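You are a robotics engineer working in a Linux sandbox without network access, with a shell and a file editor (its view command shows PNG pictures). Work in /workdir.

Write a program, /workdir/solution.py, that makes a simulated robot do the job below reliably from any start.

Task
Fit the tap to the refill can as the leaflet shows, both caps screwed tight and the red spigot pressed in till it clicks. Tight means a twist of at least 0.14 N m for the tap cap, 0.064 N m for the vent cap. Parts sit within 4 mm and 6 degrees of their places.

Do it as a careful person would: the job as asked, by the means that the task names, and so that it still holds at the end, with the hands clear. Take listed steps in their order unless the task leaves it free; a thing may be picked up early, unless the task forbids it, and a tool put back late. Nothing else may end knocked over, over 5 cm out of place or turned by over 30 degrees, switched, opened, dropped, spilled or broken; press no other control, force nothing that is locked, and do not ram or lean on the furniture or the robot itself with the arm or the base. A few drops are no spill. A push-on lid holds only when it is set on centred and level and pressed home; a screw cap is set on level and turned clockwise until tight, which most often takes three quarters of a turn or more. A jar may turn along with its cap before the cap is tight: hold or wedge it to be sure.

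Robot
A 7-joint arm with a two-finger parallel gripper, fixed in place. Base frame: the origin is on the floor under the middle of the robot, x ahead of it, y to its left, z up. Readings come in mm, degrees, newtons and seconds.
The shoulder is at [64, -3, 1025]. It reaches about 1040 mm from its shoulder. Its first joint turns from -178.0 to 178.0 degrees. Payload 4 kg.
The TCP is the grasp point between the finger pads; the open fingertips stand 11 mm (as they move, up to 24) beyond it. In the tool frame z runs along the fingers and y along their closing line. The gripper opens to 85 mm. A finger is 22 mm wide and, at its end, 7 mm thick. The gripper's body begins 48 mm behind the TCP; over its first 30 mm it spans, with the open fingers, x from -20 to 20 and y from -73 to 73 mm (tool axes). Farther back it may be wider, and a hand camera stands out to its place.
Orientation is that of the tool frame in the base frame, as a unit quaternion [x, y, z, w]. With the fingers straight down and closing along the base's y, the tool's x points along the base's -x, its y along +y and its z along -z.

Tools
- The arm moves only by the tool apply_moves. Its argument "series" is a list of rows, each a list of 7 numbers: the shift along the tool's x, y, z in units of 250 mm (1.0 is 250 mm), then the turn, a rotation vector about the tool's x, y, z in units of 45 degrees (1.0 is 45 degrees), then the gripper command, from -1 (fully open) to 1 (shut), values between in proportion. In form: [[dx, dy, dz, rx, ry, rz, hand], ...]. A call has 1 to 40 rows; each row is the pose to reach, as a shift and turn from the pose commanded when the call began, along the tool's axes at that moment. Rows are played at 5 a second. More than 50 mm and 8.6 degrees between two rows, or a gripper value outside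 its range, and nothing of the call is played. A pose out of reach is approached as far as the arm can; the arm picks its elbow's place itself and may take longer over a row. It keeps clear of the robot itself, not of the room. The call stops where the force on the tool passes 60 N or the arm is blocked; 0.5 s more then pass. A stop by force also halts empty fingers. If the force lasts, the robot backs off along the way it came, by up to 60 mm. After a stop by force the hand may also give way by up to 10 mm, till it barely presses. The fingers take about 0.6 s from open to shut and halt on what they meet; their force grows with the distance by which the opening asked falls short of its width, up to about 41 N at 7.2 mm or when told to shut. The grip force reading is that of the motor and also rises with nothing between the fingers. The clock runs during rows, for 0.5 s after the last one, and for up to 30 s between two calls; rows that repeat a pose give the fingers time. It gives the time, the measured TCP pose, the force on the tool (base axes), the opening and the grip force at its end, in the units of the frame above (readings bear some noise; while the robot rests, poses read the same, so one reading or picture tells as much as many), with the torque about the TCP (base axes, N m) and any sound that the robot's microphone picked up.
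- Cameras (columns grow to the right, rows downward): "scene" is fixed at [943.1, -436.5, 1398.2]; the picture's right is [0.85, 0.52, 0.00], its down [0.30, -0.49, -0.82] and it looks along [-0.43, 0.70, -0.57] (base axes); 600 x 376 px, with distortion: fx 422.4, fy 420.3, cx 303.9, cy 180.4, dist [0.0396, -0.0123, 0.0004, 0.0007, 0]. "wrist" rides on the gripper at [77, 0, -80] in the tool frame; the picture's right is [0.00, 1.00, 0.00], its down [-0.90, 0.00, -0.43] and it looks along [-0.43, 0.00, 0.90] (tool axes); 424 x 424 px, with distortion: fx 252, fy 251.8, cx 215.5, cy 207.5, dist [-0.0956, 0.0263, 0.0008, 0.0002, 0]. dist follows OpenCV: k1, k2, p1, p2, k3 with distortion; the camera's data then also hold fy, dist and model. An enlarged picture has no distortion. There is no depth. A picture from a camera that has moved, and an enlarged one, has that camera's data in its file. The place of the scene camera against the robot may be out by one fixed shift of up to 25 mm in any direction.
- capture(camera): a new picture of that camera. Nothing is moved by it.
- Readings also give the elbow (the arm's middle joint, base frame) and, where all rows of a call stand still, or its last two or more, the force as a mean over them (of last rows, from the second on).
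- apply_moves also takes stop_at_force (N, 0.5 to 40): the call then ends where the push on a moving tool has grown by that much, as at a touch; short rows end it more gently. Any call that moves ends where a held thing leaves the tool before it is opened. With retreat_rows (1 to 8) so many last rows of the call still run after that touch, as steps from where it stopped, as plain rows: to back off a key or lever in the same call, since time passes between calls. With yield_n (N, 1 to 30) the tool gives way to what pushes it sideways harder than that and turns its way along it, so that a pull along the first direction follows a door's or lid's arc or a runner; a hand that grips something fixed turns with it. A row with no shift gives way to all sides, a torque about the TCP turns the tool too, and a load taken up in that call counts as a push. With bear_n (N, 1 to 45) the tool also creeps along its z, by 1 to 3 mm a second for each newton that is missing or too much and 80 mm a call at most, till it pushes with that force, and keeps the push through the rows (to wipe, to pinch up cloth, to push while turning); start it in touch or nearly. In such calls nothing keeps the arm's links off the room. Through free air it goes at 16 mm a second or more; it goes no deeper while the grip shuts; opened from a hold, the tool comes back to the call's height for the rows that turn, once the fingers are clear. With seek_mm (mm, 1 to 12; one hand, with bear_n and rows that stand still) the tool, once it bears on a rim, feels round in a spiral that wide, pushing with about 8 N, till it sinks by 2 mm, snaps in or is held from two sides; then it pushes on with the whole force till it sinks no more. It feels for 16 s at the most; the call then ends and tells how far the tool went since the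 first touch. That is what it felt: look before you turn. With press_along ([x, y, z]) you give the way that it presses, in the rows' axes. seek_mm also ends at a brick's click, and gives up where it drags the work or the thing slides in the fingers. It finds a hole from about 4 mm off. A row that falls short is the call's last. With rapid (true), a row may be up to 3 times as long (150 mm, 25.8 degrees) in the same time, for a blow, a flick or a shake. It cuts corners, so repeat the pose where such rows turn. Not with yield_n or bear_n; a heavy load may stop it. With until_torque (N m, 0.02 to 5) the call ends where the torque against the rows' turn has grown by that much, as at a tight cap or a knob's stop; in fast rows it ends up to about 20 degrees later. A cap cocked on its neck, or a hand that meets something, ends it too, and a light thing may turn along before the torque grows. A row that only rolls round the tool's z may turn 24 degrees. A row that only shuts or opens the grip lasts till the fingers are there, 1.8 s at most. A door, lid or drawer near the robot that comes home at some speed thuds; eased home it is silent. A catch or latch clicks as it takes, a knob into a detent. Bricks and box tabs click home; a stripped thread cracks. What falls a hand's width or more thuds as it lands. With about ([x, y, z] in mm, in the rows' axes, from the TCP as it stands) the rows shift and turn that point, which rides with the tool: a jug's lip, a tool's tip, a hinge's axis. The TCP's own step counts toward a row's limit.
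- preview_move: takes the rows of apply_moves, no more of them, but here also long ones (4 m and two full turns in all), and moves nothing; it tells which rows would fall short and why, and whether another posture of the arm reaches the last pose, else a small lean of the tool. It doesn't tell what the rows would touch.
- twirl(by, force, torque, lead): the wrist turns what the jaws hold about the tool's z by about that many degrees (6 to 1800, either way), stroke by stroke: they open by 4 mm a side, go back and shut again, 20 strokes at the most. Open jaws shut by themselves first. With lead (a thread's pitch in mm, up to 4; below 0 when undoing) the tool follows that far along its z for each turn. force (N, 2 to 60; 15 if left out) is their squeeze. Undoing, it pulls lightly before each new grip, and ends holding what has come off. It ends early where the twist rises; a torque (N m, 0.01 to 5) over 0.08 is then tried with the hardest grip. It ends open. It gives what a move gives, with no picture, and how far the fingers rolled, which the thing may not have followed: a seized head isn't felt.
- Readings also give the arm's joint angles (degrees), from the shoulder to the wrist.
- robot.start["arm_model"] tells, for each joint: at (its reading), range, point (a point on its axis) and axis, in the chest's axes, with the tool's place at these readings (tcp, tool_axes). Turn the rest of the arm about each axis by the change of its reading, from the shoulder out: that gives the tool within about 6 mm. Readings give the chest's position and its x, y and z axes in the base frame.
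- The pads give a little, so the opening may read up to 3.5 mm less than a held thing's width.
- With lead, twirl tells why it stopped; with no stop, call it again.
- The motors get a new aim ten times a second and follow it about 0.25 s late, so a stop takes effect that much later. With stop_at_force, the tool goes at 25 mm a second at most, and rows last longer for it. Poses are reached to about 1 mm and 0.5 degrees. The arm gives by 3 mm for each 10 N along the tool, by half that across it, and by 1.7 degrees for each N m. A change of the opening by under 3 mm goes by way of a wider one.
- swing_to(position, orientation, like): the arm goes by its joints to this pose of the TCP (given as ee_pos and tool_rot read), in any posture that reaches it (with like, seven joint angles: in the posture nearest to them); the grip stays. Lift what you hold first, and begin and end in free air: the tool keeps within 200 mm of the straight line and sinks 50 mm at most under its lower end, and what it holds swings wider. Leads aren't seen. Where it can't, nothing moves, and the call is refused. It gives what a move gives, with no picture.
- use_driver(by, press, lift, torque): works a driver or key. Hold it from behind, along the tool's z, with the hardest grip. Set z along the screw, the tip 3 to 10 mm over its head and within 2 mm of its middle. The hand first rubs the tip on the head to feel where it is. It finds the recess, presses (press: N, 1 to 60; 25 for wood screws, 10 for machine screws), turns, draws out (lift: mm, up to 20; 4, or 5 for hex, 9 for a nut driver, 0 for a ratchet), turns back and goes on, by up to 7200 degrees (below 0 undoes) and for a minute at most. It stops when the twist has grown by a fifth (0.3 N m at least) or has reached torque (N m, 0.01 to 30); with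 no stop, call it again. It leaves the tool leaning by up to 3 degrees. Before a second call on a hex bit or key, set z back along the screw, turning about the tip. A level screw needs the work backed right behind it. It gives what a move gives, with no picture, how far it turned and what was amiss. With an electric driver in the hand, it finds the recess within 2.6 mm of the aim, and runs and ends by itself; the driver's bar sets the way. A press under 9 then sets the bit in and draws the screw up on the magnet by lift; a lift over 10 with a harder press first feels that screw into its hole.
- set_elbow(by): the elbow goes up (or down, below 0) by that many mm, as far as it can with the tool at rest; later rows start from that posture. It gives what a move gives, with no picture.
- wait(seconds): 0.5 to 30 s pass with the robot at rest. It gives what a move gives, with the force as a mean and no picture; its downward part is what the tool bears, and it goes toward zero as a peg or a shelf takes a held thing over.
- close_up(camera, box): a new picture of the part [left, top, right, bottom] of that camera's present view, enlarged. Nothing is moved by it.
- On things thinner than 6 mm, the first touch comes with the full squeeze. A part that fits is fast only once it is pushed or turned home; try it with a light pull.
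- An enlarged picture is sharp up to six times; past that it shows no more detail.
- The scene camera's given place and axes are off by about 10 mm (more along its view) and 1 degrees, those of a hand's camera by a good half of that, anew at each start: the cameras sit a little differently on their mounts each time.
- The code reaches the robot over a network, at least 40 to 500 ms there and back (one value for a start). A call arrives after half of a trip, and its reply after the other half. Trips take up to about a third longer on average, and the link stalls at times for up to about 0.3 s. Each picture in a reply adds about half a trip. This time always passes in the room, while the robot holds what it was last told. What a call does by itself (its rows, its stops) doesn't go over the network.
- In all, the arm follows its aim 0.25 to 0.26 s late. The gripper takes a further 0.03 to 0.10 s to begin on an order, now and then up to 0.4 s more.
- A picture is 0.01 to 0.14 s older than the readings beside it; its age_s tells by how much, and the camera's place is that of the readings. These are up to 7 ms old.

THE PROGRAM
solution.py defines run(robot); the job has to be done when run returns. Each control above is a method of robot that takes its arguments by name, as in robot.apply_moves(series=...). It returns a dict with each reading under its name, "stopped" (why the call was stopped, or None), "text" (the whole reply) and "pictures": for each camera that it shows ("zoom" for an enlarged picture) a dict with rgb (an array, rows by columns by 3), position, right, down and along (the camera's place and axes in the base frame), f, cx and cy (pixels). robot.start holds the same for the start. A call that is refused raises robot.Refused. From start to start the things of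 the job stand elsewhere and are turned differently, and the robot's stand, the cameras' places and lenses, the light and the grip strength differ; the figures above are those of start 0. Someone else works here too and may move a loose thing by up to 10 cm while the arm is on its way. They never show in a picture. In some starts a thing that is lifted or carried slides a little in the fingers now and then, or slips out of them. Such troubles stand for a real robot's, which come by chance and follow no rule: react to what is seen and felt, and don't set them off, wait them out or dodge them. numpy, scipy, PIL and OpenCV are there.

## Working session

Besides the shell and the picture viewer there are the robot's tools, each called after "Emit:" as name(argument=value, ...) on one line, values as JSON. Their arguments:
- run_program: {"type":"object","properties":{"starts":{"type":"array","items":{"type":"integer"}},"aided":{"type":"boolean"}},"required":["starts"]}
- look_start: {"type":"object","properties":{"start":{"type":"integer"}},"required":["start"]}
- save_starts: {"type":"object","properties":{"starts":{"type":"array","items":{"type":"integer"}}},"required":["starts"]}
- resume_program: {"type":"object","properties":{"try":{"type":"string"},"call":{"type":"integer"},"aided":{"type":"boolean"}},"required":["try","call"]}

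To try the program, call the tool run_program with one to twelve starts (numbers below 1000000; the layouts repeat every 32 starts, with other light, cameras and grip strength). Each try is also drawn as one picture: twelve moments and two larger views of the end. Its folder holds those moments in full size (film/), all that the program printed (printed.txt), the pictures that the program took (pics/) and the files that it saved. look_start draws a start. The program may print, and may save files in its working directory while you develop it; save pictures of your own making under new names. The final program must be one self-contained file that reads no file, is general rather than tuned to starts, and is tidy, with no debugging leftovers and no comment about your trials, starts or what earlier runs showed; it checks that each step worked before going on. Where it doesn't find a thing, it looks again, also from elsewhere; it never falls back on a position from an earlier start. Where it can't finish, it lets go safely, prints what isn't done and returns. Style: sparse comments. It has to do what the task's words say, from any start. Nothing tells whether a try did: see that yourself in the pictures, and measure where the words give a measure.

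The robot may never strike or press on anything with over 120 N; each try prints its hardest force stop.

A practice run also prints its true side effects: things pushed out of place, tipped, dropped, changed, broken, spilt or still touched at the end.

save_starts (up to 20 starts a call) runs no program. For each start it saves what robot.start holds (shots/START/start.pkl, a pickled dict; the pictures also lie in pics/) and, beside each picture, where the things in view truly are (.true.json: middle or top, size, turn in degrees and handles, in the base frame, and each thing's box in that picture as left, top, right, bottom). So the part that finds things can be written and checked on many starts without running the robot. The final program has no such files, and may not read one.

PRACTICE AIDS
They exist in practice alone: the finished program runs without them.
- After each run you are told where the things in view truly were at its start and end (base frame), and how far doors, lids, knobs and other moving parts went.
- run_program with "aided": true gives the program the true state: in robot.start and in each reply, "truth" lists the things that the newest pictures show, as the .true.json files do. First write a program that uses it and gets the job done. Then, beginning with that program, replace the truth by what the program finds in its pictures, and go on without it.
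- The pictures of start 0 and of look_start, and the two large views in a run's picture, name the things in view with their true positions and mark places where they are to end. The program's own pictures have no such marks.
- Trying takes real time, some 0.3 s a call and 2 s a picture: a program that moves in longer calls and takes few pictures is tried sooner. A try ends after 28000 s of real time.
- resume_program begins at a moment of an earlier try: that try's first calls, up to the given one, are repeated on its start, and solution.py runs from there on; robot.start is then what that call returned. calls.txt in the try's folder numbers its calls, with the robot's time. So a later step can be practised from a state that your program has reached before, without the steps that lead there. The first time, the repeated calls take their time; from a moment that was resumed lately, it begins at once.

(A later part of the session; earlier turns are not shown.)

```bash
cd /workdir; cat src/20_models.py; ls runs | tail -30; grep -E "SET|FINE|CYCLE" runs/046_start18/notes.txt | cut -c1-1500
```

```text
# ---------------------------------------------------------------- the things, in mm, each standing on its origin

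def both_ways(leans):
    return [side * lean for lean in leans for side in ((1, -1) if lean % 180 else (1,))]


SLIGHT, STEEP, UPTURNED = (0, 7, 14, 21, 28, 36), (45, 54, 63, 72, 81, 90), (99, 108, 117, 126, 135, 144, 162, 180)
Grip = collections.namedtuple("Grip", "body pinch lowest leans spins cost", defaults=(range(0, 360, 15), 0))


class Part(Model):
    """A part to be fitted, with its place on the can and the ways to grip it.

    It is lined up `lift` over where it is set, and counts as set within `slack` of that. `period` is the
    turn after which it looks the same (0: any), `crown` what shows of it once fitted, `berth` how far
    the pads keep from the bodies that they don't grip, and `ends` whether it can be pinched end to end.
    """

    def __init__(self, name, colour, bodies, rims, seat, lift, slack, grips, squeeze=8, period=0, berth=1,
                 ends=True, hole=None, crown=None):
        super().__init__(colour, bodies, rims, hole)
        self.name, self.seat, self.grips, self.crown = name, Pose(seat), grips, crown or self
        self.squeeze, self.period, self.berth, self.ends = squeeze, period, berth, ends
        self.lift, self.slack, self.height = lift, slack, self.points[:, 2].max()

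    def hold(self, grip, spin, lean):
        """That grip's hold, or None where a finger would meet another body of the part."""
        body = self.solids[grip.body]
        width = np.ptp(body.points @ turn(Z, spin) @ X)
        hold = grasp(grip.pinch, grip.lowest, width, spin, lean) if grip.pinch else nip(grip.lowest, width, spin, lean)
        pads = hold(box(np.linspace(-11, 11, 5), (-width / 2, width / 2), tip(width) - np.arange(0, 45, 5)))
        return hold if all(s is body or s.gap(pads).min() > self.berth for s in self.solids) else None

    def holds(self):
        every = [(self.hold(grip, spin, lean), grip.cost)
                 for grip in self.grips for lean in both_ways(grip.leans) for spin in grip.spins]
        for z, y in itertools.product(circle(1, 0, n=24), (Z, -Z) if self.ends else ()):
            every.append((Hold(self.middle - (tip(self.height) - 4) * z, np.array([np.cross(y, z), y, z]).T, self.height), 6))
        return {hold: cost for hold, cost in every if hold}

    def resting(self, R, point):
        """The pose, so turned, in which it lies on a level surface with its middle over the point."""
        pose = Pose(point - R @ self.middle, R)
        return pose.shifted(Z * (point[2] - pose(self.points)[:, 2].min()))

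    def lying_tilt(self):
        return min(range(76, 91), key=lambda tilt: self.resting(turn(Y, tilt), 0 * Z)(self.middle)[2])

    def ways_to_lay(self, hold):
        """The turns, upright or lying, in which a table under the part leaves room for the hand."""
        across = np.cross(Z, hold.axis) if 20 < hold.lean < 160 else hold.R[:, 1] * [1, 1, 0]
        return [R for R in (turn(across, tilt) for tilt in both_ways((0, self.lying_tilt)))
                if ((self.resting(R, 0 * Z) @ hold)(hand_points(hold.width))[:, 2] - margins(hold.width)).min() > -0.5]


class Cap(Part):
    """A screw cap: set on, it stands `thread` over its seat, which takes `turn`; it is tight from a twist of `tight`."""
    PITCH = 5.0

    def __init__(self, *arguments, thread, tight, **options):
        super().__init__(*arguments, **options)
        self.thread, self.turn, self.tight = thread, 360 * thread / self.PITCH, tight


VENT_X, CAN_TOP, NECK_TOP, VENT_TOP = 95.0, 145.0, 167.0, 161.0

# The can's origin is under its big neck, x runs to its handle, and the label faces -y.
CAN = Model("yellow",
            [rounded(box((-29.8, 109.6), (-42.6, 42.6), (16, CAN_TOP - 15)), 15.1),
             lathe((23.6, CAN_TOP), (23.6, NECK_TOP)),
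             lathe((8.4, CAN_TOP), (8.4, VENT_TOP), x=VENT_X),
             rounded([(125, 0, 41.5), (151, 0, 41.5), (160.4, 0, 51), (160.4, 0, 116), (151, 0, 125.7), (125, 0, 125.7)], 8.7)],
            [circle(23.6, NECK_TOP), circle(19.4, NECK_TOP), circle(8.4, VENT_TOP, VENT_X), circle(4.7, VENT_TOP, VENT_X)])
NECKS, HANDLE = CAN.solids[1:3], CAN.solids[3]
HANDLE_HOLDS = [Pose((156, 0, 0)) @ grasp(121, 100, 17, spin, lean) for lean in both_ways(SLIGHT + STEEP) for spin in (90, 270)]

FLANGE = Model("white", [lathe((23.4, 36.2), (23.4, 37.7)), lathe((16.6, 37.7), (16.6, 41))],
               [circle(23.4, 37.7), circle(16.6, 41), circle(13.7, 41)], hole=circle(13.7, 41))
STRAINER = Part("strainer", "white", [lathe((13.5, 0), (17.5, 4), (18, 36.2)), *(s.points for s in FLANGE.solids)],
                FLANGE.rims, (0, 0, 131.5), 46, 15, [Grip(1, 37, 33, SLIGHT + STEEP), Grip(0, 12, 6, UPTURNED)],
                squeeze=5, crown=FLANGE)
RING = Part("sealing ring", "black", [lathe((23.2, 0), (23.2, 4))], [circle(17.4, 4)],
            (0, 0, 169.3), 12, 16,
            [Grip(0, 3.5, -1.5, SLIGHT), Grip(0, 3.5, 0.7, (0, 4), cost=2), Grip(0, None, 0.6, (10, 18, 26, 36, 45, 54), cost=4)],
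            squeeze=5, ends=False, hole=circle(17.4, 4))
CAP = Cap("tap cap", "blue",
          [lathe((27.9, 0), (28.6, 1.3), (28.6, 22.2), (28.3, 24.3)), lathe((13.4, 24), (13.4, 50)),
           lathe((6.3, 12.5), (5.4, 34.3)) @ turn(X, 90).T + 37.4 * Z],
          [circle(8.8, 50), circle(13.4, 50)], (0, 0, 152.8), 20, 2.5, [Grip(0, 15, 5, SLIGHT + STEEP + UPTURNED)],
          period=360, berth=3, ends=False, thread=10.45, tight=0.14)
HEAD = Model("red", [lathe((12.4, 23.3), (12.4, 26)), rounded(box((-15.3, 15.3), (-1.4, 1.4), (28.6, 39.8)), 2.2)])
SPIGOT = Part("spigot", "red", [lathe((6.7, 0), (8.3, 2.8), (8.3, 23.3)), *(s.points for s in HEAD.solids)], [],
              (0, 0, CAP.seat.p[2] + 26.5), 18, 5,
              [Grip(2, 36, 27.5, SLIGHT, (90, 270)), Grip(2, None, 27.5, (36, *STEEP), (90, 270), cost=2),
               Grip(0, 11, 9, (90, 103, 116, 129), cost=3), Grip(0, 4, -4, (64, 77), cost=4),
               *(Grip(2, 35, 26, SLIGHT + STEEP, (off, 180 + off), 3 + abs(off) / 8) for off in both_ways((0, 10, 20, 30)))],
              squeeze=45, period=180, crown=HEAD)
VENT = Cap("vent cap", "white", [lathe((12.5, 0), (12.5, 15.4), (11, 17))], [], (VENT_X, 0, 147.3), 16, 2.5,
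           [Grip(0, 11, 3, SLIGHT + STEEP), Grip(0, 4.5, 0, UPTURNED)], thread=6, tight=0.064)
PARTS = (STRAINER, RING, CAP, SPIGOT, VENT)

BOARD_TOP, HOLDER = 10.0, np.array([45.0, 6.0, 0])
BOARD = Model("wood", [box((-85, 85), (-100, 100), (0, BOARD_TOP)), lathe((21, 10), (21, 24)) + [-42, -60, 0],
                       lathe((14, 10), (14, 36)) + HOLDER])

# The leaflet's x runs along its foot and y up its slope; the wedge takes in its stand.
LEAFLET_WIDTH, LEAFLET_DEPTH = 420, 200
LEAFLET = Model("white", [[(side * (LEAFLET_WIDTH / 2 + 3), y, z) for side in (1, -1)
                           for y, z in ((-2, 2), (312, 2), (312, -25), (98, -172))]])
039_start139
040_start16
040_start17
040_start18
040_start19
040_start20
040_start21
041_start22
041_start23
041_start24
041_start25
041_start26
041_start27
042_start27
043_start27
043_start54
043_start55
043_start56
043_start57
043_start58
044_start18
044_start54
045_start104
045_start106
045_start54
045_start71
045_start96
045_start97
046_start18
046_start56
[279] SET 33.2
[463] FINE -1 37:0.01 35:0.04 33:0.04 31:-0.01 29:0.04 27:0.05 25:0.03 23:0.02 21:0.03 18:-0.02 16:0.02 15:-0.03 13:-0.01 11:0.03 9:0.04 6:-0.03 5:0.05 3:-0.04 1:0.17 -1:0.14 -2:0.64 | slip 5.2 can 0.1 w 54.4
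[490] FINE 1 -2:-0.27 0:0.00 3:0.03 4:-0.06 7:-0.02 9:-0.02 10:-0.03 13:0.00 14:-0.05 17:-0.02 18:-0.04 21:-0.04 22:0.02 24:-0.03 26:-0.04 28:-0.01 30:0.04 33:0.02 34:0.00 37:-0.01 39:-0.01 41:0.01 | slip 5.6 can -0.1 w 54.4
[519] FINE -1 38:0.04 37:0.00 35:0.02 33:-0.01 30:-0.07 29:0.00 26:0.01 24:0.05 23:0.02 21:-0.06 19:0.06 16:0.01 15:0.05 13:0.05 11:-0.06 9:-0.03 7:-0.09 5:-0.06 3:0.01 1:0.05 -1:-0.03 -3:0.20 -4:0.58 | slip 5.8 can 1.6 w 53.9
[548] CYCLE end 3.9 z 152.92
[676] SET 32.6
[799] FINE -1 50:0.04 48:0.01 46:0.05 45:-0.02 42:0.06 40:0.06 38:0.04 36:0.02 35:0.20 33:0.37 32:0.77 | slip -1.4 can 1.5 w 55.4
[825] FINE 1 33:-0.04 36:-0.14 37:-0.26 39:-0.32 41:-0.00 44:-0.02 46:-0.03 48:0.01 50:-0.00 51:0.04 53:-0.02 56:-0.01 58:-0.06 60:-0.03 62:-0.07 64:-0.03 66:0.04 67:-0.00 70:-0.02 72:0.01 74:-0.08 75:-0.05 | slip -5.1 can -0.0 w 54.2
[850] FINE -1 74:-0.03 72:-0.01 70:0.02 68:-0.01 66:0.00 64:-0.00 62:0.01 60:0.04 58:-0.01 56:-0.05 54:-0.02 52:-0.01 50:-0.00 48:0.04 46:0.00 44:0.02 42:0.00 40:0.09 38:0.22 37:0.62 | slip -5.1 can 0.0 w 54.2
[879] CYCLE end 31.9 z 153.18
[1002] SET 33.0
[1160] FINE -1 55:-0.02 53:-0.02 51:-0.03 49:0.02 47:-0.03 45:-0.00 43:0.03 41:0.02 39:0.01 37:0.02 35:-0.00 33:0.01 31:0.04 29:-0.04 27:-0.01 25:-0.06 23:0.01 21:0.03 19:0.01 17:0.01 15:-0.06 13:0.01 11:0.04 9:0.06 7:0.06 5:0.03 3:0.07 1:0.09 -1:0.11 -3:0.14 -5:0.12 -7:0.19 -9:0.20 -10:0.23 -12:0.35 -14:0.40 -16:0.55 | slip -0.7 can 0.5 w 56.6
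[1186] FINE 1 -15:-0.30 -13:-0.37 -11:-0.28 -9:-0.18 -7:-0.20 -5:-0.16 -3:-0.13 -1:-0.11 1:-0.09 3:-0.03 5:-0.00 7:-0.02 9:-0.05 12:-0.02 13:-0.05 15:-0.04 17:-0.03 19:-0.06 21:-0.05 23:-0.01 26:-0.04 27:-0.06 | slip -1.6 can 0.2 w 56.6
[1213] FINE -1 26:-0.07 24:0.04 22:0.02 20:0.06 18:-0.00 16:-0.01 14:-0.04 12:-0.00 10:-0.00 8:0.11 6:0.10 4:0.10 2:0.07 0:0.12 -2:0.15 -4:0.17 -6:0.20 -8:0.27 -10:0.28 -11:0.40 -13:0.50 | slip -3.4 can -0.1 w 56.6
[1242] CYCLE end -15.9 z 152.47
```

```bash
cd /workdir
awk '$1>452 && $1<466 || $1>790 && $1<803 || $1>1128 && $1<1162' runs/046_start18/trace.txt | cut -c1-170; ls runs | grep 014; grep -h "slid" runs/03*/notes.txt | head
```

```text
452.1 play<roll_cap<fine p [308.6, 572.7, 916.4] yaw -3.8 lean 0.6 F [-3.7, -3.2, 16.8] T [-0.45, 0.09, -0.03] w 56.0 44.2 q [68, 49, 3, 55, -2, 76, 111]  
453.3 play<roll_cap<fine p [308.6, 572.7, 916.4] yaw -5.8 lean 0.5 F [-2.8, -3.1, 15.9] T [-0.45, -0.04, -0.01] w 56.0 43.4 q [68, 49, 3, 55, -2, 76, 109]  
454.5 play<roll_cap<fine p [308.6, 572.7, 916.4] yaw -7.8 lean 0.5 F [-3.9, -5.0, 18.2] T [-0.18, 0.04, 0.03] w 56.0 43.5 q [68, 49, 4, 55, -2, 76, 107]  
455.7 play<roll_cap<fine p [308.6, 572.7, 916.3] yaw -10.0 lean 0.5 F [-3.3, -3.7, 16.8] T [-0.19, 0.03, 0.04] w 56.0 43.7 q [68, 49, 4, 55, -3, 76, 105]  
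456.9 play<roll_cap<fine p [308.7, 572.7, 916.2] yaw -12.2 lean 0.3 F [-3.2, -3.5, 16.9] T [-0.49, 0.04, -0.03] w 56.0 43.5 q [68, 49, 4, 55, -3, 76, 103]  
458.1 play<roll_cap<fine p [308.7, 572.7, 916.2] yaw -13.7 lean 0.3 F [-3.7, -4.5, 16.8] T [-0.43, 0.11, 0.05] w 56.0 44.1 q [68, 49, 5, 55, -3, 76, 102]  
459.3 play<roll_cap<fine p [308.7, 572.7, 916.1] yaw -16.1 lean 0.4 F [-4.7, -5.6, 16.2] T [0.03, 0.05, -0.04] w 56.0 43.2 q [69, 49, 5, 55, -4, 76, 100]  
460.5 play<roll_cap<fine p [309.2, 572.6, 915.6] yaw -17.9 lean 0.3 F [-3.7, -4.6, 16.5] T [-0.34, 0.06, 0.17] w 55.2 41.9 q [69, 49, 5, 55, -4, 76, 98]  
461.7 play<roll_cap<fine p [309.5, 572.5, 915.3] yaw -19.7 lean 0.3 F [-3.4, -4.4, 18.0] T [-0.31, 0.07, 0.14] w 54.9 39.9 q [69, 49, 6, 55, -4, 76, 96]  
462.8 play<roll_cap<fine p [309.7, 572.4, 915.2] yaw -20.8 lean 0.4 F [-1.4, -3.0, 16.4] T [-0.42, 0.18, 0.64] w 54.4 38.7 q [69, 49, 6, 55, -4, 76, 95]  
464.9 play<roll_cap<fine p [309.7, 572.4, 915.2] yaw -20.5 lean 0.4 F [-1.4, -2.6, 13.0] T [-0.73, 0.31, -0.27] w 54.4 38.5 q [69, 49, 6, 55, -4, 76, 96]  
790.1 play<roll_cap<fine p [310.6, 574.4, 917.6] yaw 12.0 lean 0.2 F [-2.7, -2.9, 16.0] T [0.02, -0.08, -0.02] w 55.4 44.6 q [57, 52, -24, 53, 19, 78, 116]  
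791.4 play<roll_cap<fine p [310.6, 574.4, 917.6] yaw 9.6 lean 0.3 F [-1.9, -6.9, 18.4] T [-0.15, 0.13, 0.06] w 55.4 44.4 q [58, 52, -23, 53, 19, 78, 114]  
792.6 play<roll_cap<fine p [310.6, 574.3, 917.5] yaw 7.7 lean 0.2 F [-2.0, -7.0, 19.1] T [-0.07, -0.04, 0.06] w 55.4 44.3 q [58, 52, -23, 53, 18, 78, 112]  
793.8 play<roll_cap<fine p [310.6, 574.3, 917.5] yaw 5.7 lean 0.2 F [-0.9, -4.5, 15.6] T [0.04, 0.09, 0.04] w 55.4 44.4 q [58, 52, -22, 53, 18, 78, 110]  
795.0 play<roll_cap<fine p [310.6, 574.3, 917.4] yaw 3.7 lean 0.4 F [-2.6, -6.3, 18.4] T [0.14, 0.02, 0.02] w 55.4 44.3 q [58, 52, -22, 53, 18, 78, 108]  
796.2 play<roll_cap<fine p [310.6, 574.3, 917.4] yaw 2.1 lean 0.3 F [-2.5, -5.0, 16.0] T [-0.08, -0.01, 0.2] w 55.4 44.3 q [58, 52, -22, 53, 18, 78, 106]  
797.4 play<roll_cap<fine p [310.7, 574.3, 917.4] yaw 0.3 lean 0.2 F [-1.6, -5.2, 17.1] T [-0.26, -0.02, 0.37] w 55.4 43.9 q [58, 52, -21, 53, 17, 78, 105]  
798.6 play<roll_cap<fine p [310.8, 575.3, 917.5] yaw -1.0 lean 0.4 F [-1.3, -4.3, 18.6] T [-0.07, 0.13, 0.77] w 55.4 44.2 q [58, 52, -21, 52, 17, 78, 104]  
800.6 play<roll_cap<fine p [310.8, 575.3, 917.4] yaw -0.7 lean 0.2 F [-1.7, -4.3, 17.8] T [-0.07, -0.02, -0.04] w 55.4 43.9 q [58, 52, -21, 52, 17, 78, 104]  
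801.7 play<roll_cap<fine p [310.9, 575.3, 917.0] yaw 1.4 lean 0.3 F [0.0, -2.3, 15.9] T [-0.11, 0.04, -0.14] w 54.7 42.2 q [58, 52, -22, 53, 17, 78, 106]  
802.9 play<roll_cap<fine p [310.8, 575.3, 916.7] yaw 3.1 lean 0.5 F [-1.6, -2.5, 17.4] T [-0.09, -0.05, -0.26] w 54.2 40.0 q [58, 52, -22, 53, 18, 78, 107]  
1128.3 play<roll_cap<fine p [311.8, 576.2, 916.1] yaw -7.5 lean 0.4 F [1.6, -4.0, 18.0] T [-0.52, 0.26, 0.0] w 56.6 44.9 q [60, 51, -15, 53, 12, 77, 100]  
1129.5 play<roll_cap<fine p [311.8, 576.2, 916.1] yaw -9.6 lean 0.3 F [-1.5, -6.3, 19.2] T [-0.17, -0.05, 0.01] w 56.6 45.2 q [61, 51, -14, 53, 12, 77, 98]  
1130.7 play<roll_cap<fine p [311.9, 576.1, 915.9] yaw -11.7 lean 0.4 F [1.1, -5.3, 19.1] T [-0.29, 0.15, 0.04] w 56.6 44.5 q [61, 51, -14, 53, 11, 77, 96]  
1131.9 play<roll_cap<fine p [311.8, 576.1, 915.9] yaw -13.7 lean 0.4 F [2.1, -3.7, 17.4] T [-0.51, 0.36, -0.04] w 56.6 44.7 q [61, 51, -14, 53, 11, 77, 94]  
1133.1 play<roll_cap<fine p [311.8, 576.1, 915.9] yaw -15.5 lean 0.4 F [2.1, -3.7, 18.4] T [-0.24, 0.15, -0.01] w 56.6 44.7 q [61, 51, -13, 53, 11, 77, 92]  
1134.3 play<roll_cap<fine p [311.8, 576.1, 915.8] yaw -17.5 lean 0.4 F [2.0, -5.2, 18.1] T [-0.14, 0.29, -0.06] w 56.6 44.4 q [61, 51, -13, 53, 10, 77, 91]  
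1135.5 play<roll_cap<fine p [311.8, 576.1, 915.8] yaw -19.5 lean 0.3 F [0.1, -3.3, 16.8] T [-0.4, 0.06, 0.01] w 56.6 44.5 q [61, 51, -12, 53, 10, 77, 89]  
1136.7 play<roll_cap<fine p [311.8, 576.1, 915.8] yaw -21.4 lean 0.4 F [1.1, -6.3, 18.6] T [-0.13, 0.19, 0.03] w 56.6 45.1 q [62, 51, -12, 53, 10, 77, 87]  
1137.8 play<roll_cap<fine p [311.8, 576.1, 915.8] yaw -23.7 lean 0.3 F [-0.2, -4.6, 19.4] T [-0.43, 0.3, 0.01] w 56.6 45.0 q [62, 50, -12, 53, 9, 77, 85]  
1139.1 play<roll_cap<fine p [311.7, 576.1, 915.7] yaw -25.5 lean 0.4 F [0.7, -6.3, 17.9] T [0.13, 0.13, 0.01] w 56.6 44.3 q [62, 50, -11, 53, 9, 77, 83]  
1140.2 play<roll_cap<fine p [311.7, 576.1, 915.7] yaw -27.7 lean 0.4 F [1.0, -4.0, 17.7] T [-0.43, 0.33, -0.06] w 56.6 44.9 q [62, 50, -11, 53, 9, 77, 81]  
1141.4 play<roll_cap<fine p [311.7, 576.1, 915.7] yaw -29.7 lean 0.4 F [0.2, -4.2, 17.6] T [-0.21, 0.23, 0.01] w 56.6 45.0 q [62, 50, -10, 53, 8, 77, 80]  
1142.6 play<roll_cap<fine p [311.7, 576.1, 915.6] yaw -31.4 lean 0.4 F [0.5, -3.1, 17.5] T [-0.45, 0.18, 0.04] w 56.6 45.4 q [62, 50, -10, 53, 8, 77, 78]  
1143.9 play<roll_cap<fine p [311.7, 576.1, 915.6] yaw -33.4 lean 0.4 F [-0.2, -4.6, 19.1] T [-0.21, 0.02, 0.06] w 56.6 44.7 q [63, 50, -10, 53, 8, 77, 76]  
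1145.1 play<roll_cap<fine p [311.7, 576.1, 915.6] yaw -35.3 lean 0.4 F [0.3, -4.4, 20.0] T [-0.44, 0.17, 0.06] w 56.6 44.8 q [63, 50, -9, 53, 8, 77, 74]  
1146.3 play<roll_cap<fine p [311.7, 576.0, 915.5] yaw -37.5 lean 0.4 F [1.5, -4.8, 20.0] T [-0.47, 0.28, 0.03] w 56.6 45.5 q [63, 50, -9, 53, 7, 77, 72]  
1147.5 play<roll_cap<fine p [311.7, 576.1, 915.5] yaw -39.4 lean 0.4 F [-0.5, -5.8, 16.4] T [-0.12, 0.17, 0.07] w 56.6 44.8 q [63, 50, -8, 53, 7, 77, 71]  
1148.7 play<roll_cap<fine p [311.6, 576.1, 915.5] yaw -41.3 lean 0.4 F [-1.4, -5.9, 18.1] T [-0.18, 0.18, 0.09] w 56.6 44.8 q [63, 50, -8, 53, 7, 77, 69]  
1149.9 play<roll_cap<fine p [311.6, 576.1, 915.4] yaw -43.1 lean 0.4 F [-0.2, -5.2, 17.9] T [-0.13, 0.16, 0.11] w 56.6 44.6 q [63, 50, -8, 53, 6, 77, 67]  
1151.1 play<roll_cap<fine p [311.6, 576.1, 915.4] yaw -45.0 lean 0.5 F [0.2, -3.9, 16.7] T [-0.21, 0.24, 0.14] w 56.6 44.4 q [64, 50, -7, 53, 6, 77, 65]  
1152.2 play<roll_cap<fine p [311.6, 576.1, 915.4] yaw -47.1 lean 0.4 F [0.2, -6.2, 16.3] T [0.06, 0.09, 0.12] w 56.6 44.7 q [64, 50, -7, 53, 6, 77, 64]  
1153.4 play<roll_cap<fine p [311.6, 576.1, 915.4] yaw -49.0 lean 0.4 F [-0.7, -4.0, 15.5] T [-0.19, 0.07, 0.19] w 56.6 44.8 q [64, 50, -6, 53, 5, 77, 62]  
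1154.7 play<roll_cap<fine p [311.7, 576.2, 915.4] yaw -51.2 lean 0.4 F [-0.4, -6.6, 18.4] T [-0.22, 0.19, 0.2] w 56.6 44.3 q [64, 50, -6, 53, 5, 77, 60]  
1155.8 play<roll_cap<fine p [311.7, 576.2, 915.4] yaw -52.7 lean 0.4 F [-0.6, -4.7, 18.6] T [-0.43, 0.26, 0.23] w 56.6 44.5 q [64, 50, -6, 53, 5, 77, 58]  
1157.1 play<roll_cap<fine p [311.7, 576.2, 915.4] yaw -54.7 lean 0.3 F [0.5, -4.6, 18.3] T [-0.41, 0.24, 0.35] w 56.6 44.8 q [64, 50, -5, 53, 4, 77, 56]  
1158.3 play<roll_cap<fine p [311.6, 576.4, 915.3] yaw -56.6 lean 0.5 F [-0.1, -6.0, 18.7] T [-0.4, 0.26, 0.4] w 56.6 44.8 q [64, 50, -5, 53, 4, 77, 55]  
1159.5 play<roll_cap<fine p [311.3, 576.7, 915.2] yaw -58.6 lean 0.4 F [0.4, -4.2, 17.0] T [-0.38, 0.28, 0.55] w 56.6 44.6 q [65, 50, -5, 53, 4, 77, 53]  
1161.5 play<roll_cap<fine p [311.3, 576.8, 915.1] yaw -58.3 lean 0.3 F [-1.0, -4.8, 18.0] T [-0.22, 0.15, -0.3] w 56.6 44.7 q [65, 50, -5, 53, 4, 77, 53]  
014_start9
[250]   slid [ 0.2   0.84 -0.27] [-1.6  0.1 -2.6] 18.1 [340.01 536.2  739.55] -46.7
[958]   slid [-3.19  5.18  1.32] [-3.7  4.4  1.9] 17.8 [439.58 421.32 742.5 ] -47.5
[149]   slid [-2.68  1.57 -0.4 ] [-3.6  0.3  1. ] 17.9 [400.18 456.56 739.78] -12.5
[326]   slid [ 0.48 -0.57 -1.15] [ 0.4 -1.7  0.3] 18.1 [378.42 491.66 738.17] -56.8
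[354]   slid [-4.06  4.08 -0.24] [-3.3  3.9 -1.4] 17.9 [553.32 429.82 738.84] 131.0
[674]   slid [ 3.75 -1.15 -0.44] [3.5 0.2 0. ] 18.1 [533.91 460.66 740.8 ] 155.8
```

```bash
cd /workdir; ls runs/014*; head -c 5000 runs/014*/notes.txt
```

```text
calls.txt
film.png
notes.txt
printed.txt
solution.py
trace.txt
vent.pkl
venttight.pkl
views.pkl
[0] travel 34 72.0 [ 576.75   55.56 1154.8 ] -80
[11] travel 6 72.0 [ 481.73  207.05 1104.8 ] -60
[14] travel 14 72.0 [ 420.2   374.95 1154.8 ] -10
[17] travel 14 72.0 [ 254.08  439.08 1114.8 ] 40
[24] travel 10 72.0 [  50.01  500.11 1154.8 ] 90
[27] travel 10 72.0 [ 267.44  376.69 1094.8 ] 130
[30] travel 12 72.0 [ 522.03  279.22 1134.8 ] 100
[34] CAL 1406 1208 [-3.78  2.38  5.44 -6.41 -6.19  4.7 ] [0.08 0.18 0.23 0.18 0.09 0.17]
[34] can [336.61 532.29 739.12] -32.2 overlap 0.85
[34] leaflet 363 [649.35 387.87 739.12] -48.0 30.1 385 232
[34]   board 0.23 [602.97 252.68 739.12] 135.0
[34]   candidate strainer 0.98 [709.11 147.29 775.12]
[34]   candidate strainer 0.71 [789.11 254.79 765.12]
[34]   candidate strainer 0.71 [729.11 314.79 765.12]
[34]   candidate sealing ring 0.75 [531.61 237.29 763.12]
[34]   candidate sealing ring 0.36 [524.11 404.79 753.12]
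[34]   candidate sealing ring 0.31 [949.11  59.79 763.12]
[34]   candidate tap cap 0.99 [529.11 387.29 765.12]
[34]   candidate tap cap 0.41 [799.11  42.29 765.12]
[34]   candidate tap cap 0.35 [841.61  -5.21 765.12]
[34]   candidate spigot 0.98 [636.61 334.79 769.12]
[34]   candidate vent cap 0.99 [494.11 189.79 753.12]
[34]   candidate vent cap 0.78 [806.61 574.79 763.12]
[34]   candidate vent cap 0.72 [661.61 382.29 763.12]
[34] travel 10 72.0 [ 371.98  512.33 1099.83] 99
[48] travel 10 72.0 [ 488.14  390.33 1021.65] 98
[52] travel 14 72.0 [ 365.03  396.22 1067.6 ] 149
[57] can [336.37 532.44 739.46] -32.18 sup 0.91
[57] travel 8 72.0 [545.63 388.37 927.88] 137
[60] travel 12 41.8 [606.75 277.09 857.82] 131
[64] travel 16 46.8 [547.11 378.02 927.47] -5
[69]   recognise tap cap [532.45 390.82 764.79] tilt 0.5 yaw -64 sup 0.78 ov 0.88
[69] grasp tap cap spin -15 lean 0 gap 7.4
[69] travel 5 2.0 [532.81 390.43 823.62] -28
[77] hover [1.01 0.05 0.  ] 0.88
[80] down [ 0.25 -0.32 -0.23] None
[81] gripped 54.8 32.9
[81] in hand [0.61 0.72 0.39] [-0.2  -0.48 -1.12] sup 0.92 54.8
[83] in hand [0.64 0.67 0.36] [-0.13 -0.45 -1.52] sup 1.0 54.8
[83] travel 28 -0.3 [336.77 532.07 947.07] -20
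[91] in hand [0.86 0.7  0.19] [-0.13 -0.46 -0.35] sup 1.0 54.8
[91] can again [ 1.04 -0.06  0.  ] -0.04 0.86
[94] !! ['line', 'lower'] stopped in row 8: the force on the tool changed by as much as was asked; the commanded pos 
[94] lowered tap cap [  0.09   0.17 163.23] [-0.2  0.   1. ]
[94] set [  0.09   0.17 163.23] yaw -0 J7 -21.4 F [-0.2  0.   1. ] T 0.01 54.8
[98] t [  0.94   0.69 161.63] yaw -118 J7 -127.5 F [1.  1.4 1.9] T -0.02 54.8
[114] t [  0.5   -0.05 158.93] yaw 68 J7 -121.4 F [-0.6 -1.1  4.5] T 0.05 54.4
[130] t [  1.1    0.66 156.33] yaw -111 J7 -120.5 F [0.3 0.6 4.4] T 0.03 54.5
[146] t [  0.45  -0.46 153.73] yaw 69 J7 -120.3 F [ 1.7 -3.2  4.1] T 0.03 53.9
[158] !! ['spin', 'run'] stopped in row 3: the torque grew by the amount asked; the commanded pose is now the measu 
[158] t [ -0.24  -0.97 153.43] yaw 49 J7 22.0 F [-0.1 -0.3  1.1] T -0.13 54.2
[171] [0.02, 0.0, -0.03] [ -0.29  -0.92 153.32] yaw 44 J7 168.2 F [ 0.2 -0.8 11.3] T -0.03 53.9
[174] [0.03, 0.03, -0.02] [ -0.37  -0.87 153.32] yaw 39 J7 163.1 F [-0.2 -1.9 11.9] T -0.02 53.9
[177] [0.13, 0.14, 0.14] [ -0.42  -0.8  153.22] yaw 34 J7 158.7 F [ 0.9 -1.4 12.8] T 0.14 53.9
[179] [0.28, 0.28, 0.27] [ -0.43  -0.77 153.22] yaw 29 J7 154.2 F [ 0.6 -2.3 11.5] T 0.27 53.9
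[182] [0.4, 0.36, 0.32] [ -0.3   -1.02 153.22] yaw 24 J7 149.3 F [ 1.6 -1.  11.8] T 0.32 53.9
[184] [0.42, 0.39, 0.38] [ -0.64  -0.83 153.22] yaw 19 J7 144.7 F [ 1.2  0.1 11.6] T 0.38 53.9
[187] [0.5, 0.43, 0.44] [ -1.32  -1.17 153.22] yaw 14 J7 139.9 F [-1.1 -2.1 11. ] T 0.44 53.9
[190] [0.52, 0.46, 0.44] [ -1.37  -0.64 153.22] yaw 9 J7 135.4 F [ 1.9  0.2 11.9] T 0.44 53.9
[192] [0.56, 0.49, 0.48] [ -2.1   -0.91 153.13] yaw 4 J7 130.4 F [ 0.3 -1.5 12.3] T 0.48 53.9
[195] [0.6, 0.54, 0.51] [ -1.89  -0.54 153.13] yaw -0 J7 126.1 F [-0.3 -2.  10.3] T 0.51 53.9
[197] [0.57, 0.54, 0.57] [ -2.1   -0.06 153.03] yaw -5 J7 121.3 F [ 2.2 -0.4 11.1] T 0.57 53.9
[201] [{'name': 'tap cap', 'centre': [333.0, 530.0, 919.0], 'size': [57.0, 62.0, 50.0], 'yaw': -36.0, 'tilt': 0, 'foot_top_z': [894.0, 944.0]}, {'name': 'vent cap', 'centre': [493.0, 186.0, 748.0], 'size': [25.0, 25.0, 17.0], 'yaw': -129.0, 'tilt': 0, 'foot_top_z': [740.0, 757.0]}]
[201] travel 18 18.4 [510.24 185.86 915.88] 132
[210] travel 12 68.4 [559.87 193.52 902.88] 56
[214] travel 10 68.5 [515.05  99.62 888.01] 43
[218]     hollow 0.96 -0.0
[218]     hollow 0.81 0.01
[218]     hollow 0.84 0.01
[218]   recognise vent cap [493.02 186.53 748.45] tilt 1.2 yaw 7 sup 0.89 ov 0.77
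[218] grasp vent cap spin 330 lean 0 gap 4.1
[218] travel 10 2.0 [493.38 185.59 794.85] 46
[226] hover [0.4  0.01 0.  ] 0.98
[227] down [ 0.14  1.14 -0.16] None
[229] gripped 24.6 32.8
[229] in hand [0.78 0.08 0.26] [0.18 0.5  0.91] sup 0.98 24.6
[230] in hand [ 0.69 -0.04  0.52] [-0.88 -0.37 -0.21] sup 1.0 24.6
[230] travel 12 14.0 [ 431.14  453.37 1083.59] 47
[234] travel 14 72.0 [ 364.81  396.41 1067.94] 149
[241] t
```

```bash
cd /workdir; ls runs | head -40 | tr '\n' ' '; tail -c +5000 runs/014*/notes.txt | cut -c1-200 | head -90
```

```text
003_start5 004_start13 005_start9 006_start0 006_start1 006_start11 006_start12 006_start15 006_start2 006_start6 006_start7 006_start9 007_start9 008_start9 009_start9 010_start9 011_start9 012_start9 013_start9 014_start9 015_start9 016_start12 016_start13 016_start9 017_start12 017_start13 018_start11 018_start6 018_start7 019_start11 020_start9 021_start3 021_start9 022_start10 022_start4 022_start9 023_start32 023_start33 023_start34 023_start35 travel 8 72.0 [ 482.66  394.23 1029.15] 143
[244] can [336.49 533.93 737.92] -32.98 sup 0.18
[244] SAVED vent call 132
[244] travel 10 0.7 [415.43 481.98 932.76] 138
[249] in hand [ 1.07 -0.06  0.02] [-0.35  0.5   0.85] sup 1.0 24.6
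[249] can again [-0.15 -0.01  0.  ] -0.73 0.05
[252] !! ['line', 'lower'] stopped in row 9: the force on the tool changed by as much as was asked; the commanded pos 
[252] lowered vent cap [ 95.34  -0.16 147.14] [ 0.4 -1.1  0.6]
[252] set [ 95.34  -0.16 147.14] yaw 165 J7 142.9 F [ 0.4 -1.1  0.6] T -0.02 24.6
[254] !! ['screw', 'run'] stopped in row 4: the torque grew by the amount asked; the commanded pose is now the measu 
[254] turn [101.13  -0.12 147.14] yaw 122 J7 104.5 F [ 0.4  0.  -0.4] T 0.0 24.6
[254] SAVED venttight call 139
[257] [-0.01, -0.02, -0.02] [101.27   0.56 147.24] yaw 118 J7 100.8 F [0.5 0.4 4.2] T -0.02 24.6
[260] [0.0, 0.03, 0.05] [101.78   0.64 147.14] yaw 114 J7 97.3 F [1.3 0.5 4.3] T 0.05 24.6
[262] [0.01, -0.03, -0.02] [102.1    0.44 147.14] yaw 110 J7 93.4 F [ 0.9 -1.5  4.6] T -0.02 24.6
[265] [-0.03, 0.03, 0.04] [101.58   0.53 147.14] yaw 107 J7 90.3 F [ 1.1 -1.3  6.5] T 0.04 24.6
[267] [0.02, 0.03, -0.01] [101.43   0.37 147.14] yaw 103 J7 86.5 F [0.3 0.8 5.5] T -0.01 24.6
[270] [0.02, 0.01, 0.02] [101.48   0.01 147.24] yaw 99 J7 82.9 F [-0.7 -1.1  6.5] T 0.02 24.6
[273] [0.0, 0.0, 0.01] [101.64   0.12 147.34] yaw 95 J7 79.1 F [ 0.1 -0.2  4.6] T 0.01 24.6
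[275] [0.02, -0.02, 0.0] [101.91  -0.13 147.25] yaw 91 J7 75.2 F [0.  0.4 4.6] T 0.0 24.6
[278] [0.08, 0.01, 0.0] [102.09   0.42 147.34] yaw 86 J7 71.5 F [-0.2 -1.3  5.3] T 0.0 24.6
[280] [0.0, 0.02, 0.01] [102.42   0.28 147.34] yaw 82 J7 67.8 F [ 1.4 -1.5  5.2] T 0.01 24.6
[284] travel 6 10.6 [ 396.65  492.58 1035.81] 65
[286] travel 14 72.0 [ 353.68  445.86 1017.24] 70
[290] travel 60 20.4 [413.   358.09 974.23] 85
[305] check vent cap [100.82  -4.69 147.04] 0.3 77 0.83
```

```bash
cd /workdir; for r in 012 013; do echo == $r; grep -v travel runs/${r}_start9/notes.txt | cut -c1-150 | head -60; done; grep -n "resume\|load(" e[0-9].py e1[0-4].py | head -20
```

```text
== 012
[175] in hand [ 0.96 -0.26 -1.26] [-0.01  0.35 -0.53] sup 0.93 56.8
[175] can again [-0.52 -0.2   0.  ] -0.16 0.97
[178] !! ['line', 'lower'] stopped in row 8: the force on the tool changed by as much as was asked; the commanded pos 
[178] lowered tap cap [ -0.21   0.3  162.64] [-0.1 -0.1  0.5]
[178] set [ -0.21   0.3  162.64] yaw -0 J7 141.7 F [-0.1 -0.1  0.5] T 0.0 56.8
[186] t [ -0.19  -0.21 158.44] yaw 60 J7 -131.9 F [-1.  -0.3  3.6] T 0.01 56.8
[203] t [  0.62   0.12 155.94] yaw -120 J7 -132.6 F [0.  0.3 4.9] T 0.03 56.7
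[220] t [  0.03  -0.36 153.14] yaw 60 J7 -133.1 F [ 0.9 -1.9  3.7] T -0.03 56.7
[232] t [ -0.16  -0.17 152.64] yaw 21 J7 -7.8 F [-1.7 -2.4  5.4] T -0.03 56.6
[232] SAVED near call 26
[236] [-0.02, 0.06, 0.0, -0.04] [ -0.23  -0.06 152.54] yaw 17 J7 -11.5 F [-2.79 -2.28  4.7 ] T -0.04 56.6
[240] [0.02, -0.03, -0.04, 0.03] [ -0.21   0.02 152.54] yaw 13 J7 -15.0 F [-2.44 -2.49  4.46] T 0.03 56.6
[245] [-0.05, 0.0, -0.01, 0.0] [ -0.25   0.16 152.44] yaw 9 J7 -18.6 F [-2.55 -2.27  4.93] T 0.0 56.6
[249] [0.24, 0.23, 0.18, 0.22] [ -0.2    0.21 152.34] yaw 5 J7 -21.6 F [-2.68 -2.47  4.81] T 0.22 56.6
[254] [0.24, 0.24, 0.25, 0.2] [ -0.23   0.36 152.34] yaw 1 J7 -25.5 F [-1.25 -1.31  4.41] T 0.2 56.6
[258] [-0.05, 0.04, 0.01, 0.0] [ -0.24   0.34 152.24] yaw -3 J7 -29.5 F [-2.58 -2.72  5.17] T 0.0 56.6
[262] [-0.03, 0.0, -0.01, -0.03] [ -0.19   0.32 152.13] yaw -7 J7 -33.1 F [-3.17 -2.31  5.26] T -0.03 57.1
[266] [0.01, 0.0, -0.02, -0.07] [  0.05   0.4  151.93] yaw -11 J7 -36.8 F [-2.8  -2.47  4.9 ] T -0.07 57.1
[271] [-0.01, -0.01, -0.02, 0.04] [  0.05   0.43 151.93] yaw -15 J7 -40.4 F [-2.85 -2.05  4.93] T 0.04 57.1
[275] [0.0, 0.02, -0.01, 0.0] [  0.01   0.47 151.83] yaw -19 J7 -43.9 F [-1.44  0.77  4.02] T 0.0 57.1
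[279] [0.04, 0.02, 0.01, 0.04] [  0.05   0.52 151.73] yaw -23 J7 -47.7 F [-0.84 -1.01  4.32] T 0.04 56.3
[284] [0.15, 0.07, 0.02, -0.14] [  0.07   0.72 151.63] yaw -28 J7 -51.2 F [-1.19 -1.18  5.05] T -0.14 56.3
[288] [0.15, -0.07, -0.04, 0.36] [ -0.15   1.11 151.24] yaw -31 J7 -54.4 F [-0.4  -0.09  4.58] T 0.36 56.3
[292] [0.36, 0.4, 0.46, 0.32] [ -0.06   1.15 150.64] yaw -35 J7 -58.1 F [-1.2   0.64  3.94] T 0.32 56.3
[296] [0.47, 0.39, 0.26, -0.1] [  0.51   1.49 149.84] yaw -39 J7 -61.7 F [ 0.57 -0.89  2.78] T -0.1 56.3
[301] [0.43, 0.29, 0.22, -0.21] [ -0.02   1.64 149.64] yaw -43 J7 -65.6 F [-0.96  0.14  1.1 ] T -0.21 56.3
[305] [0.44, 0.21, -0.05, -0.16] [  0.24   1.08 149.44] yaw -47 J7 -68.9 F [ 0.21 -0.68  0.83] T -0.16 56.3
[309] [0.14, 0.14, -0.06, 0.12] [  0.91   1.11 149.24] yaw -51 J7 -71.5 F [-0.92  0.49  1.05] T 0.12 56.3
[314] [0.06, 0.26, -0.1, -0.19] [ -0.08   1.61 149.34] yaw -55 J7 -75.5 F [ 0.65 -0.91  1.06] T -0.19 56.3
[318] [0.26, 0.28, -0.08, -0.09] [ -0.09   2.   149.34] yaw -60 J7 -79.2 F [-0.24  0.89 -0.18] T -0.09 56.3
[322] [0.09, 0.06, 0.11, 0.03] [ -0.14   1.16 149.14] yaw -63 J7 -82.7 F [ 1.   -0.81  0.51] T 0.03 56.3
[326] [0.15, 0.04, -0.04, 0.14] [ -0.24   1.02 149.04] yaw -67 J7 -86.2 F [-0.03  0.23  0.66] T 0.14 56.3
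[331] [0.34, 0.14, -0.07, -0.09] [  0.42   0.96 148.94] yaw -71 J7 -89.6 F [-0.23  0.71  0.61] T -0.09 56.3
[335] [0.41, 0.33, 0.09, 0.04] [  1.03   1.31 148.74] yaw -75 J7 -93.5 F [ 0.51 -0.68 -0.26] T 0.04 56.3
[339] [0.35, 0.13, -0.07, -0.09] [  0.75   0.85 148.94] yaw -79 J7 -97.1 F [-0.31  0.6  -0.4 ] T -0.09 55.6
[344] [0.07, 0.06, 0.33, 0.3] [  1.55   1.24 148.84] yaw -83 J7 -100.6 F [ 2.45 -0.81  0.1 ] T 0.3 55.6
[348] [0.05, 0.05, 0.13, 0.25] [  0.7    1.02 148.84] yaw -87 J7 -104.4 F [-0.42  0.34  0.86] T 0.25 55.6
[353] [0.15, 0.24, 0.25, 0.04] [  1.28   0.4  148.94] yaw -91 J7 -107.8 F [ 3.47 -1.14 -0.27] T 0.04 55.6
[358] [0.13, 0.03, 0.0, 0.08] [  0.43   0.94 148.94] yaw -95 J7 -111.8 F [ 0.43  1.76 -0.46] T 0.08 55.6
[362] [0.34, 0.23, 0.36, 0.19] [  0.45   0.89 149.04] yaw -99 J7 -115.2 F [ 1.74 -1.84 -2.42] T 0.19 55.7
[362] time: 362.1
ee_pos: [337.3, 532.5, 905.8]
tool_rot: [0.81, -0.587, -0.001, 0.001]
ft_force: [2.6, -1.4, -5.3]
mean force: [1.74, -1.84, -2.42]
ft_torque: [0.09, 0.02, 0.19]
gripper_width: 55.7
gripper_force: 30.0
joint angles: [80.6, 49.9, 41.1, 63.9, -31.2, 76.5, -115.2]
elbow: [121.1, 320.8, 1292.3]
chest position: [-0.2, 0.3, 1024.8]
chest axes: [[1.0, 0.0, -0.0001], [0.0, 1.0, -0.0001], [0.0001, 0.0001, 1.0]]
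[404] check tap cap [  1.    -0.36 152.97] 0.5 -105 0.85
== 013
[235] [-0.06, 0.04, 0.04] [  0.19   0.29 154.94] yaw 16 J7 -11.3 F [-4.5 -7.5 23.8] T 0.04 56.7
[238] [0.07, 0.0, 0.0] [  0.24   0.48 154.83] yaw 12 J7 -14.8 F [-5.4 -8.8 26.3] T 0.0 56.7
[240] [0.16, 0.16, 0.15] [  0.2    0.58 154.64] yaw 9 J7 -18.0 F [-5.9 -7.1 26.9] T 0.15 56.7
[243] [0.24, 0.18, 0.21] [  0.29   0.66 154.64] yaw 5 J7 -21.4 F [-5.5 -6.  24.3] T 0.21 56.7
[245] [0.26, 0.26, 0.22] [  0.3    0.81 154.54] yaw 1 J7 -24.8 F [-5.2 -6.8 23.8] T 0.22 56.7
[248] [0.72, 0.69, 0.58] [  0.18   4.06 153.44] yaw -2 J7 -28.4 F [-2.3 -1.5 24.1] T 0.58 56.6
[251] [0.55, 0.54, 0.55] [  0.35   4.32 151.34] yaw -6 J7 -32.0 F [-1.9 -1.9 24.1] T 0.55 56.6
[253] [0.42, 0.42, 0.37] [  0.63   4.68 149.34] yaw -11 J7 -35.9 F [-2.5 -1.3 24. ] T 0.37 56.6
[256] [0.83, 0.82, 0.79] [  0.75   4.65 148.14] yaw -14 J7 -38.7 F [-1.5 -1.3 24.8] T 0.79 56.4
[258] [0.67, 0.71, 0.7]-34.4 [  1.07   4.63 148.14] yaw -18 J7 -42.5 F [-1.  -2.4 24.1] T 0.7 56.4
[261] [0.9, 0.88, 0.89]-33.8 [  0.53   4.97 148.14] yaw -22 J7 -46.0 F [-0.3 -0.6 25.8] T 0.89 56.4
[264] [1.0, 0.97, 0.99]-30.9 [  0.65   4.82 148.14] yaw -24 J7 -48.2 F [ 0.3 -1.9 25.6] T 0.99 56.4
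[267] [0.96, 0.9, 0.94]-31.3 [  0.44   4.82 148.14] yaw -28 J7 -51.2 F [-0.9 -1.4 25. ] T 0.94 56.4
[270] [0.73, 0.69, 0.71]-33.8 [  0.46   4.84 148.14] yaw -31 J7 -54.4 F [-1.6 -1.2 26.1] T 0.71 56.4
[272] [0.89, 0.87, 0.86]-31.9 [  0.99   4.79 148.14] yaw -34 J7 -56.8 F [-0.3 -0.4 24.8] T 0.86 56.1
[275] [0.85, 0.83, 0.87]-32.5 [  1.2    4.81 148.14] yaw -37 J7 -59.3 F [-0.9 -0.6 24.9] T 0.87 56.1
[278] [0.82, 0.8, 0.79]-31.1 [  0.57   5.36 148.24] yaw -40 J7 -62.4 F [-0.5 -0.5 24.5] T 0.79 56.1
[281] [0.97, 0.97, 0.96]-31.4 [  0.76   5.48 148.24] yaw -43 J7 -64.8 F [ 0.7 -0.5 24.5] T 0.96 56.1
[284] [0.94, 0.88, 0.89]-32.9 [  0.47   5.42 148.24] yaw -46 J7 -67.6 F [-1.1  0.  24.7] T 0.89 56.1
[287] [0.76, 0.78, 0.77]-31.6 [  0.73   5.   148.24] yaw -49 J7 -70.5 F [-1.  -1.7 24.4] T 0.77 56.1
[289] [0.73, 0.73, 0.74]-32.6 [  0.74   4.65 148.24] yaw -52 J7 -73.1 F [-1.   0.  23.9] T 0.74 56.1
[292] [0.89, 0.86, 0.8]-32.3 [  0.66   4.44 148.24] yaw -55 J7 -75.9 F [-0.9 -0.1 24.6] T 0.8 55.7
[295] [0.71, 0.66, 0.61]-31.1 [  0.95   4.16 148.34] yaw -58 J7 -78.8 F [-1.2 -0.5 25. ] T 0.61 55.7
[298] [0.81, 0.8, 0.76]-30.2 [  0.36   4.38 148.34] yaw -61 J7 -81.2 F [-1.2 -1.6 24.4] T 0.76 55.7
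e8.py:22:    job=load(Counted(robot),'/workdir/runs/011_start9/cap.pkl');arm=job.arm;part=CAP;hold=arm.load[1].inv()
e9.py:23:    job=load(Counted(robot),'/workdir/runs/012_start9/near.pkl');arm=job.arm;part=CAP;hold=arm.load[1].inv()
```

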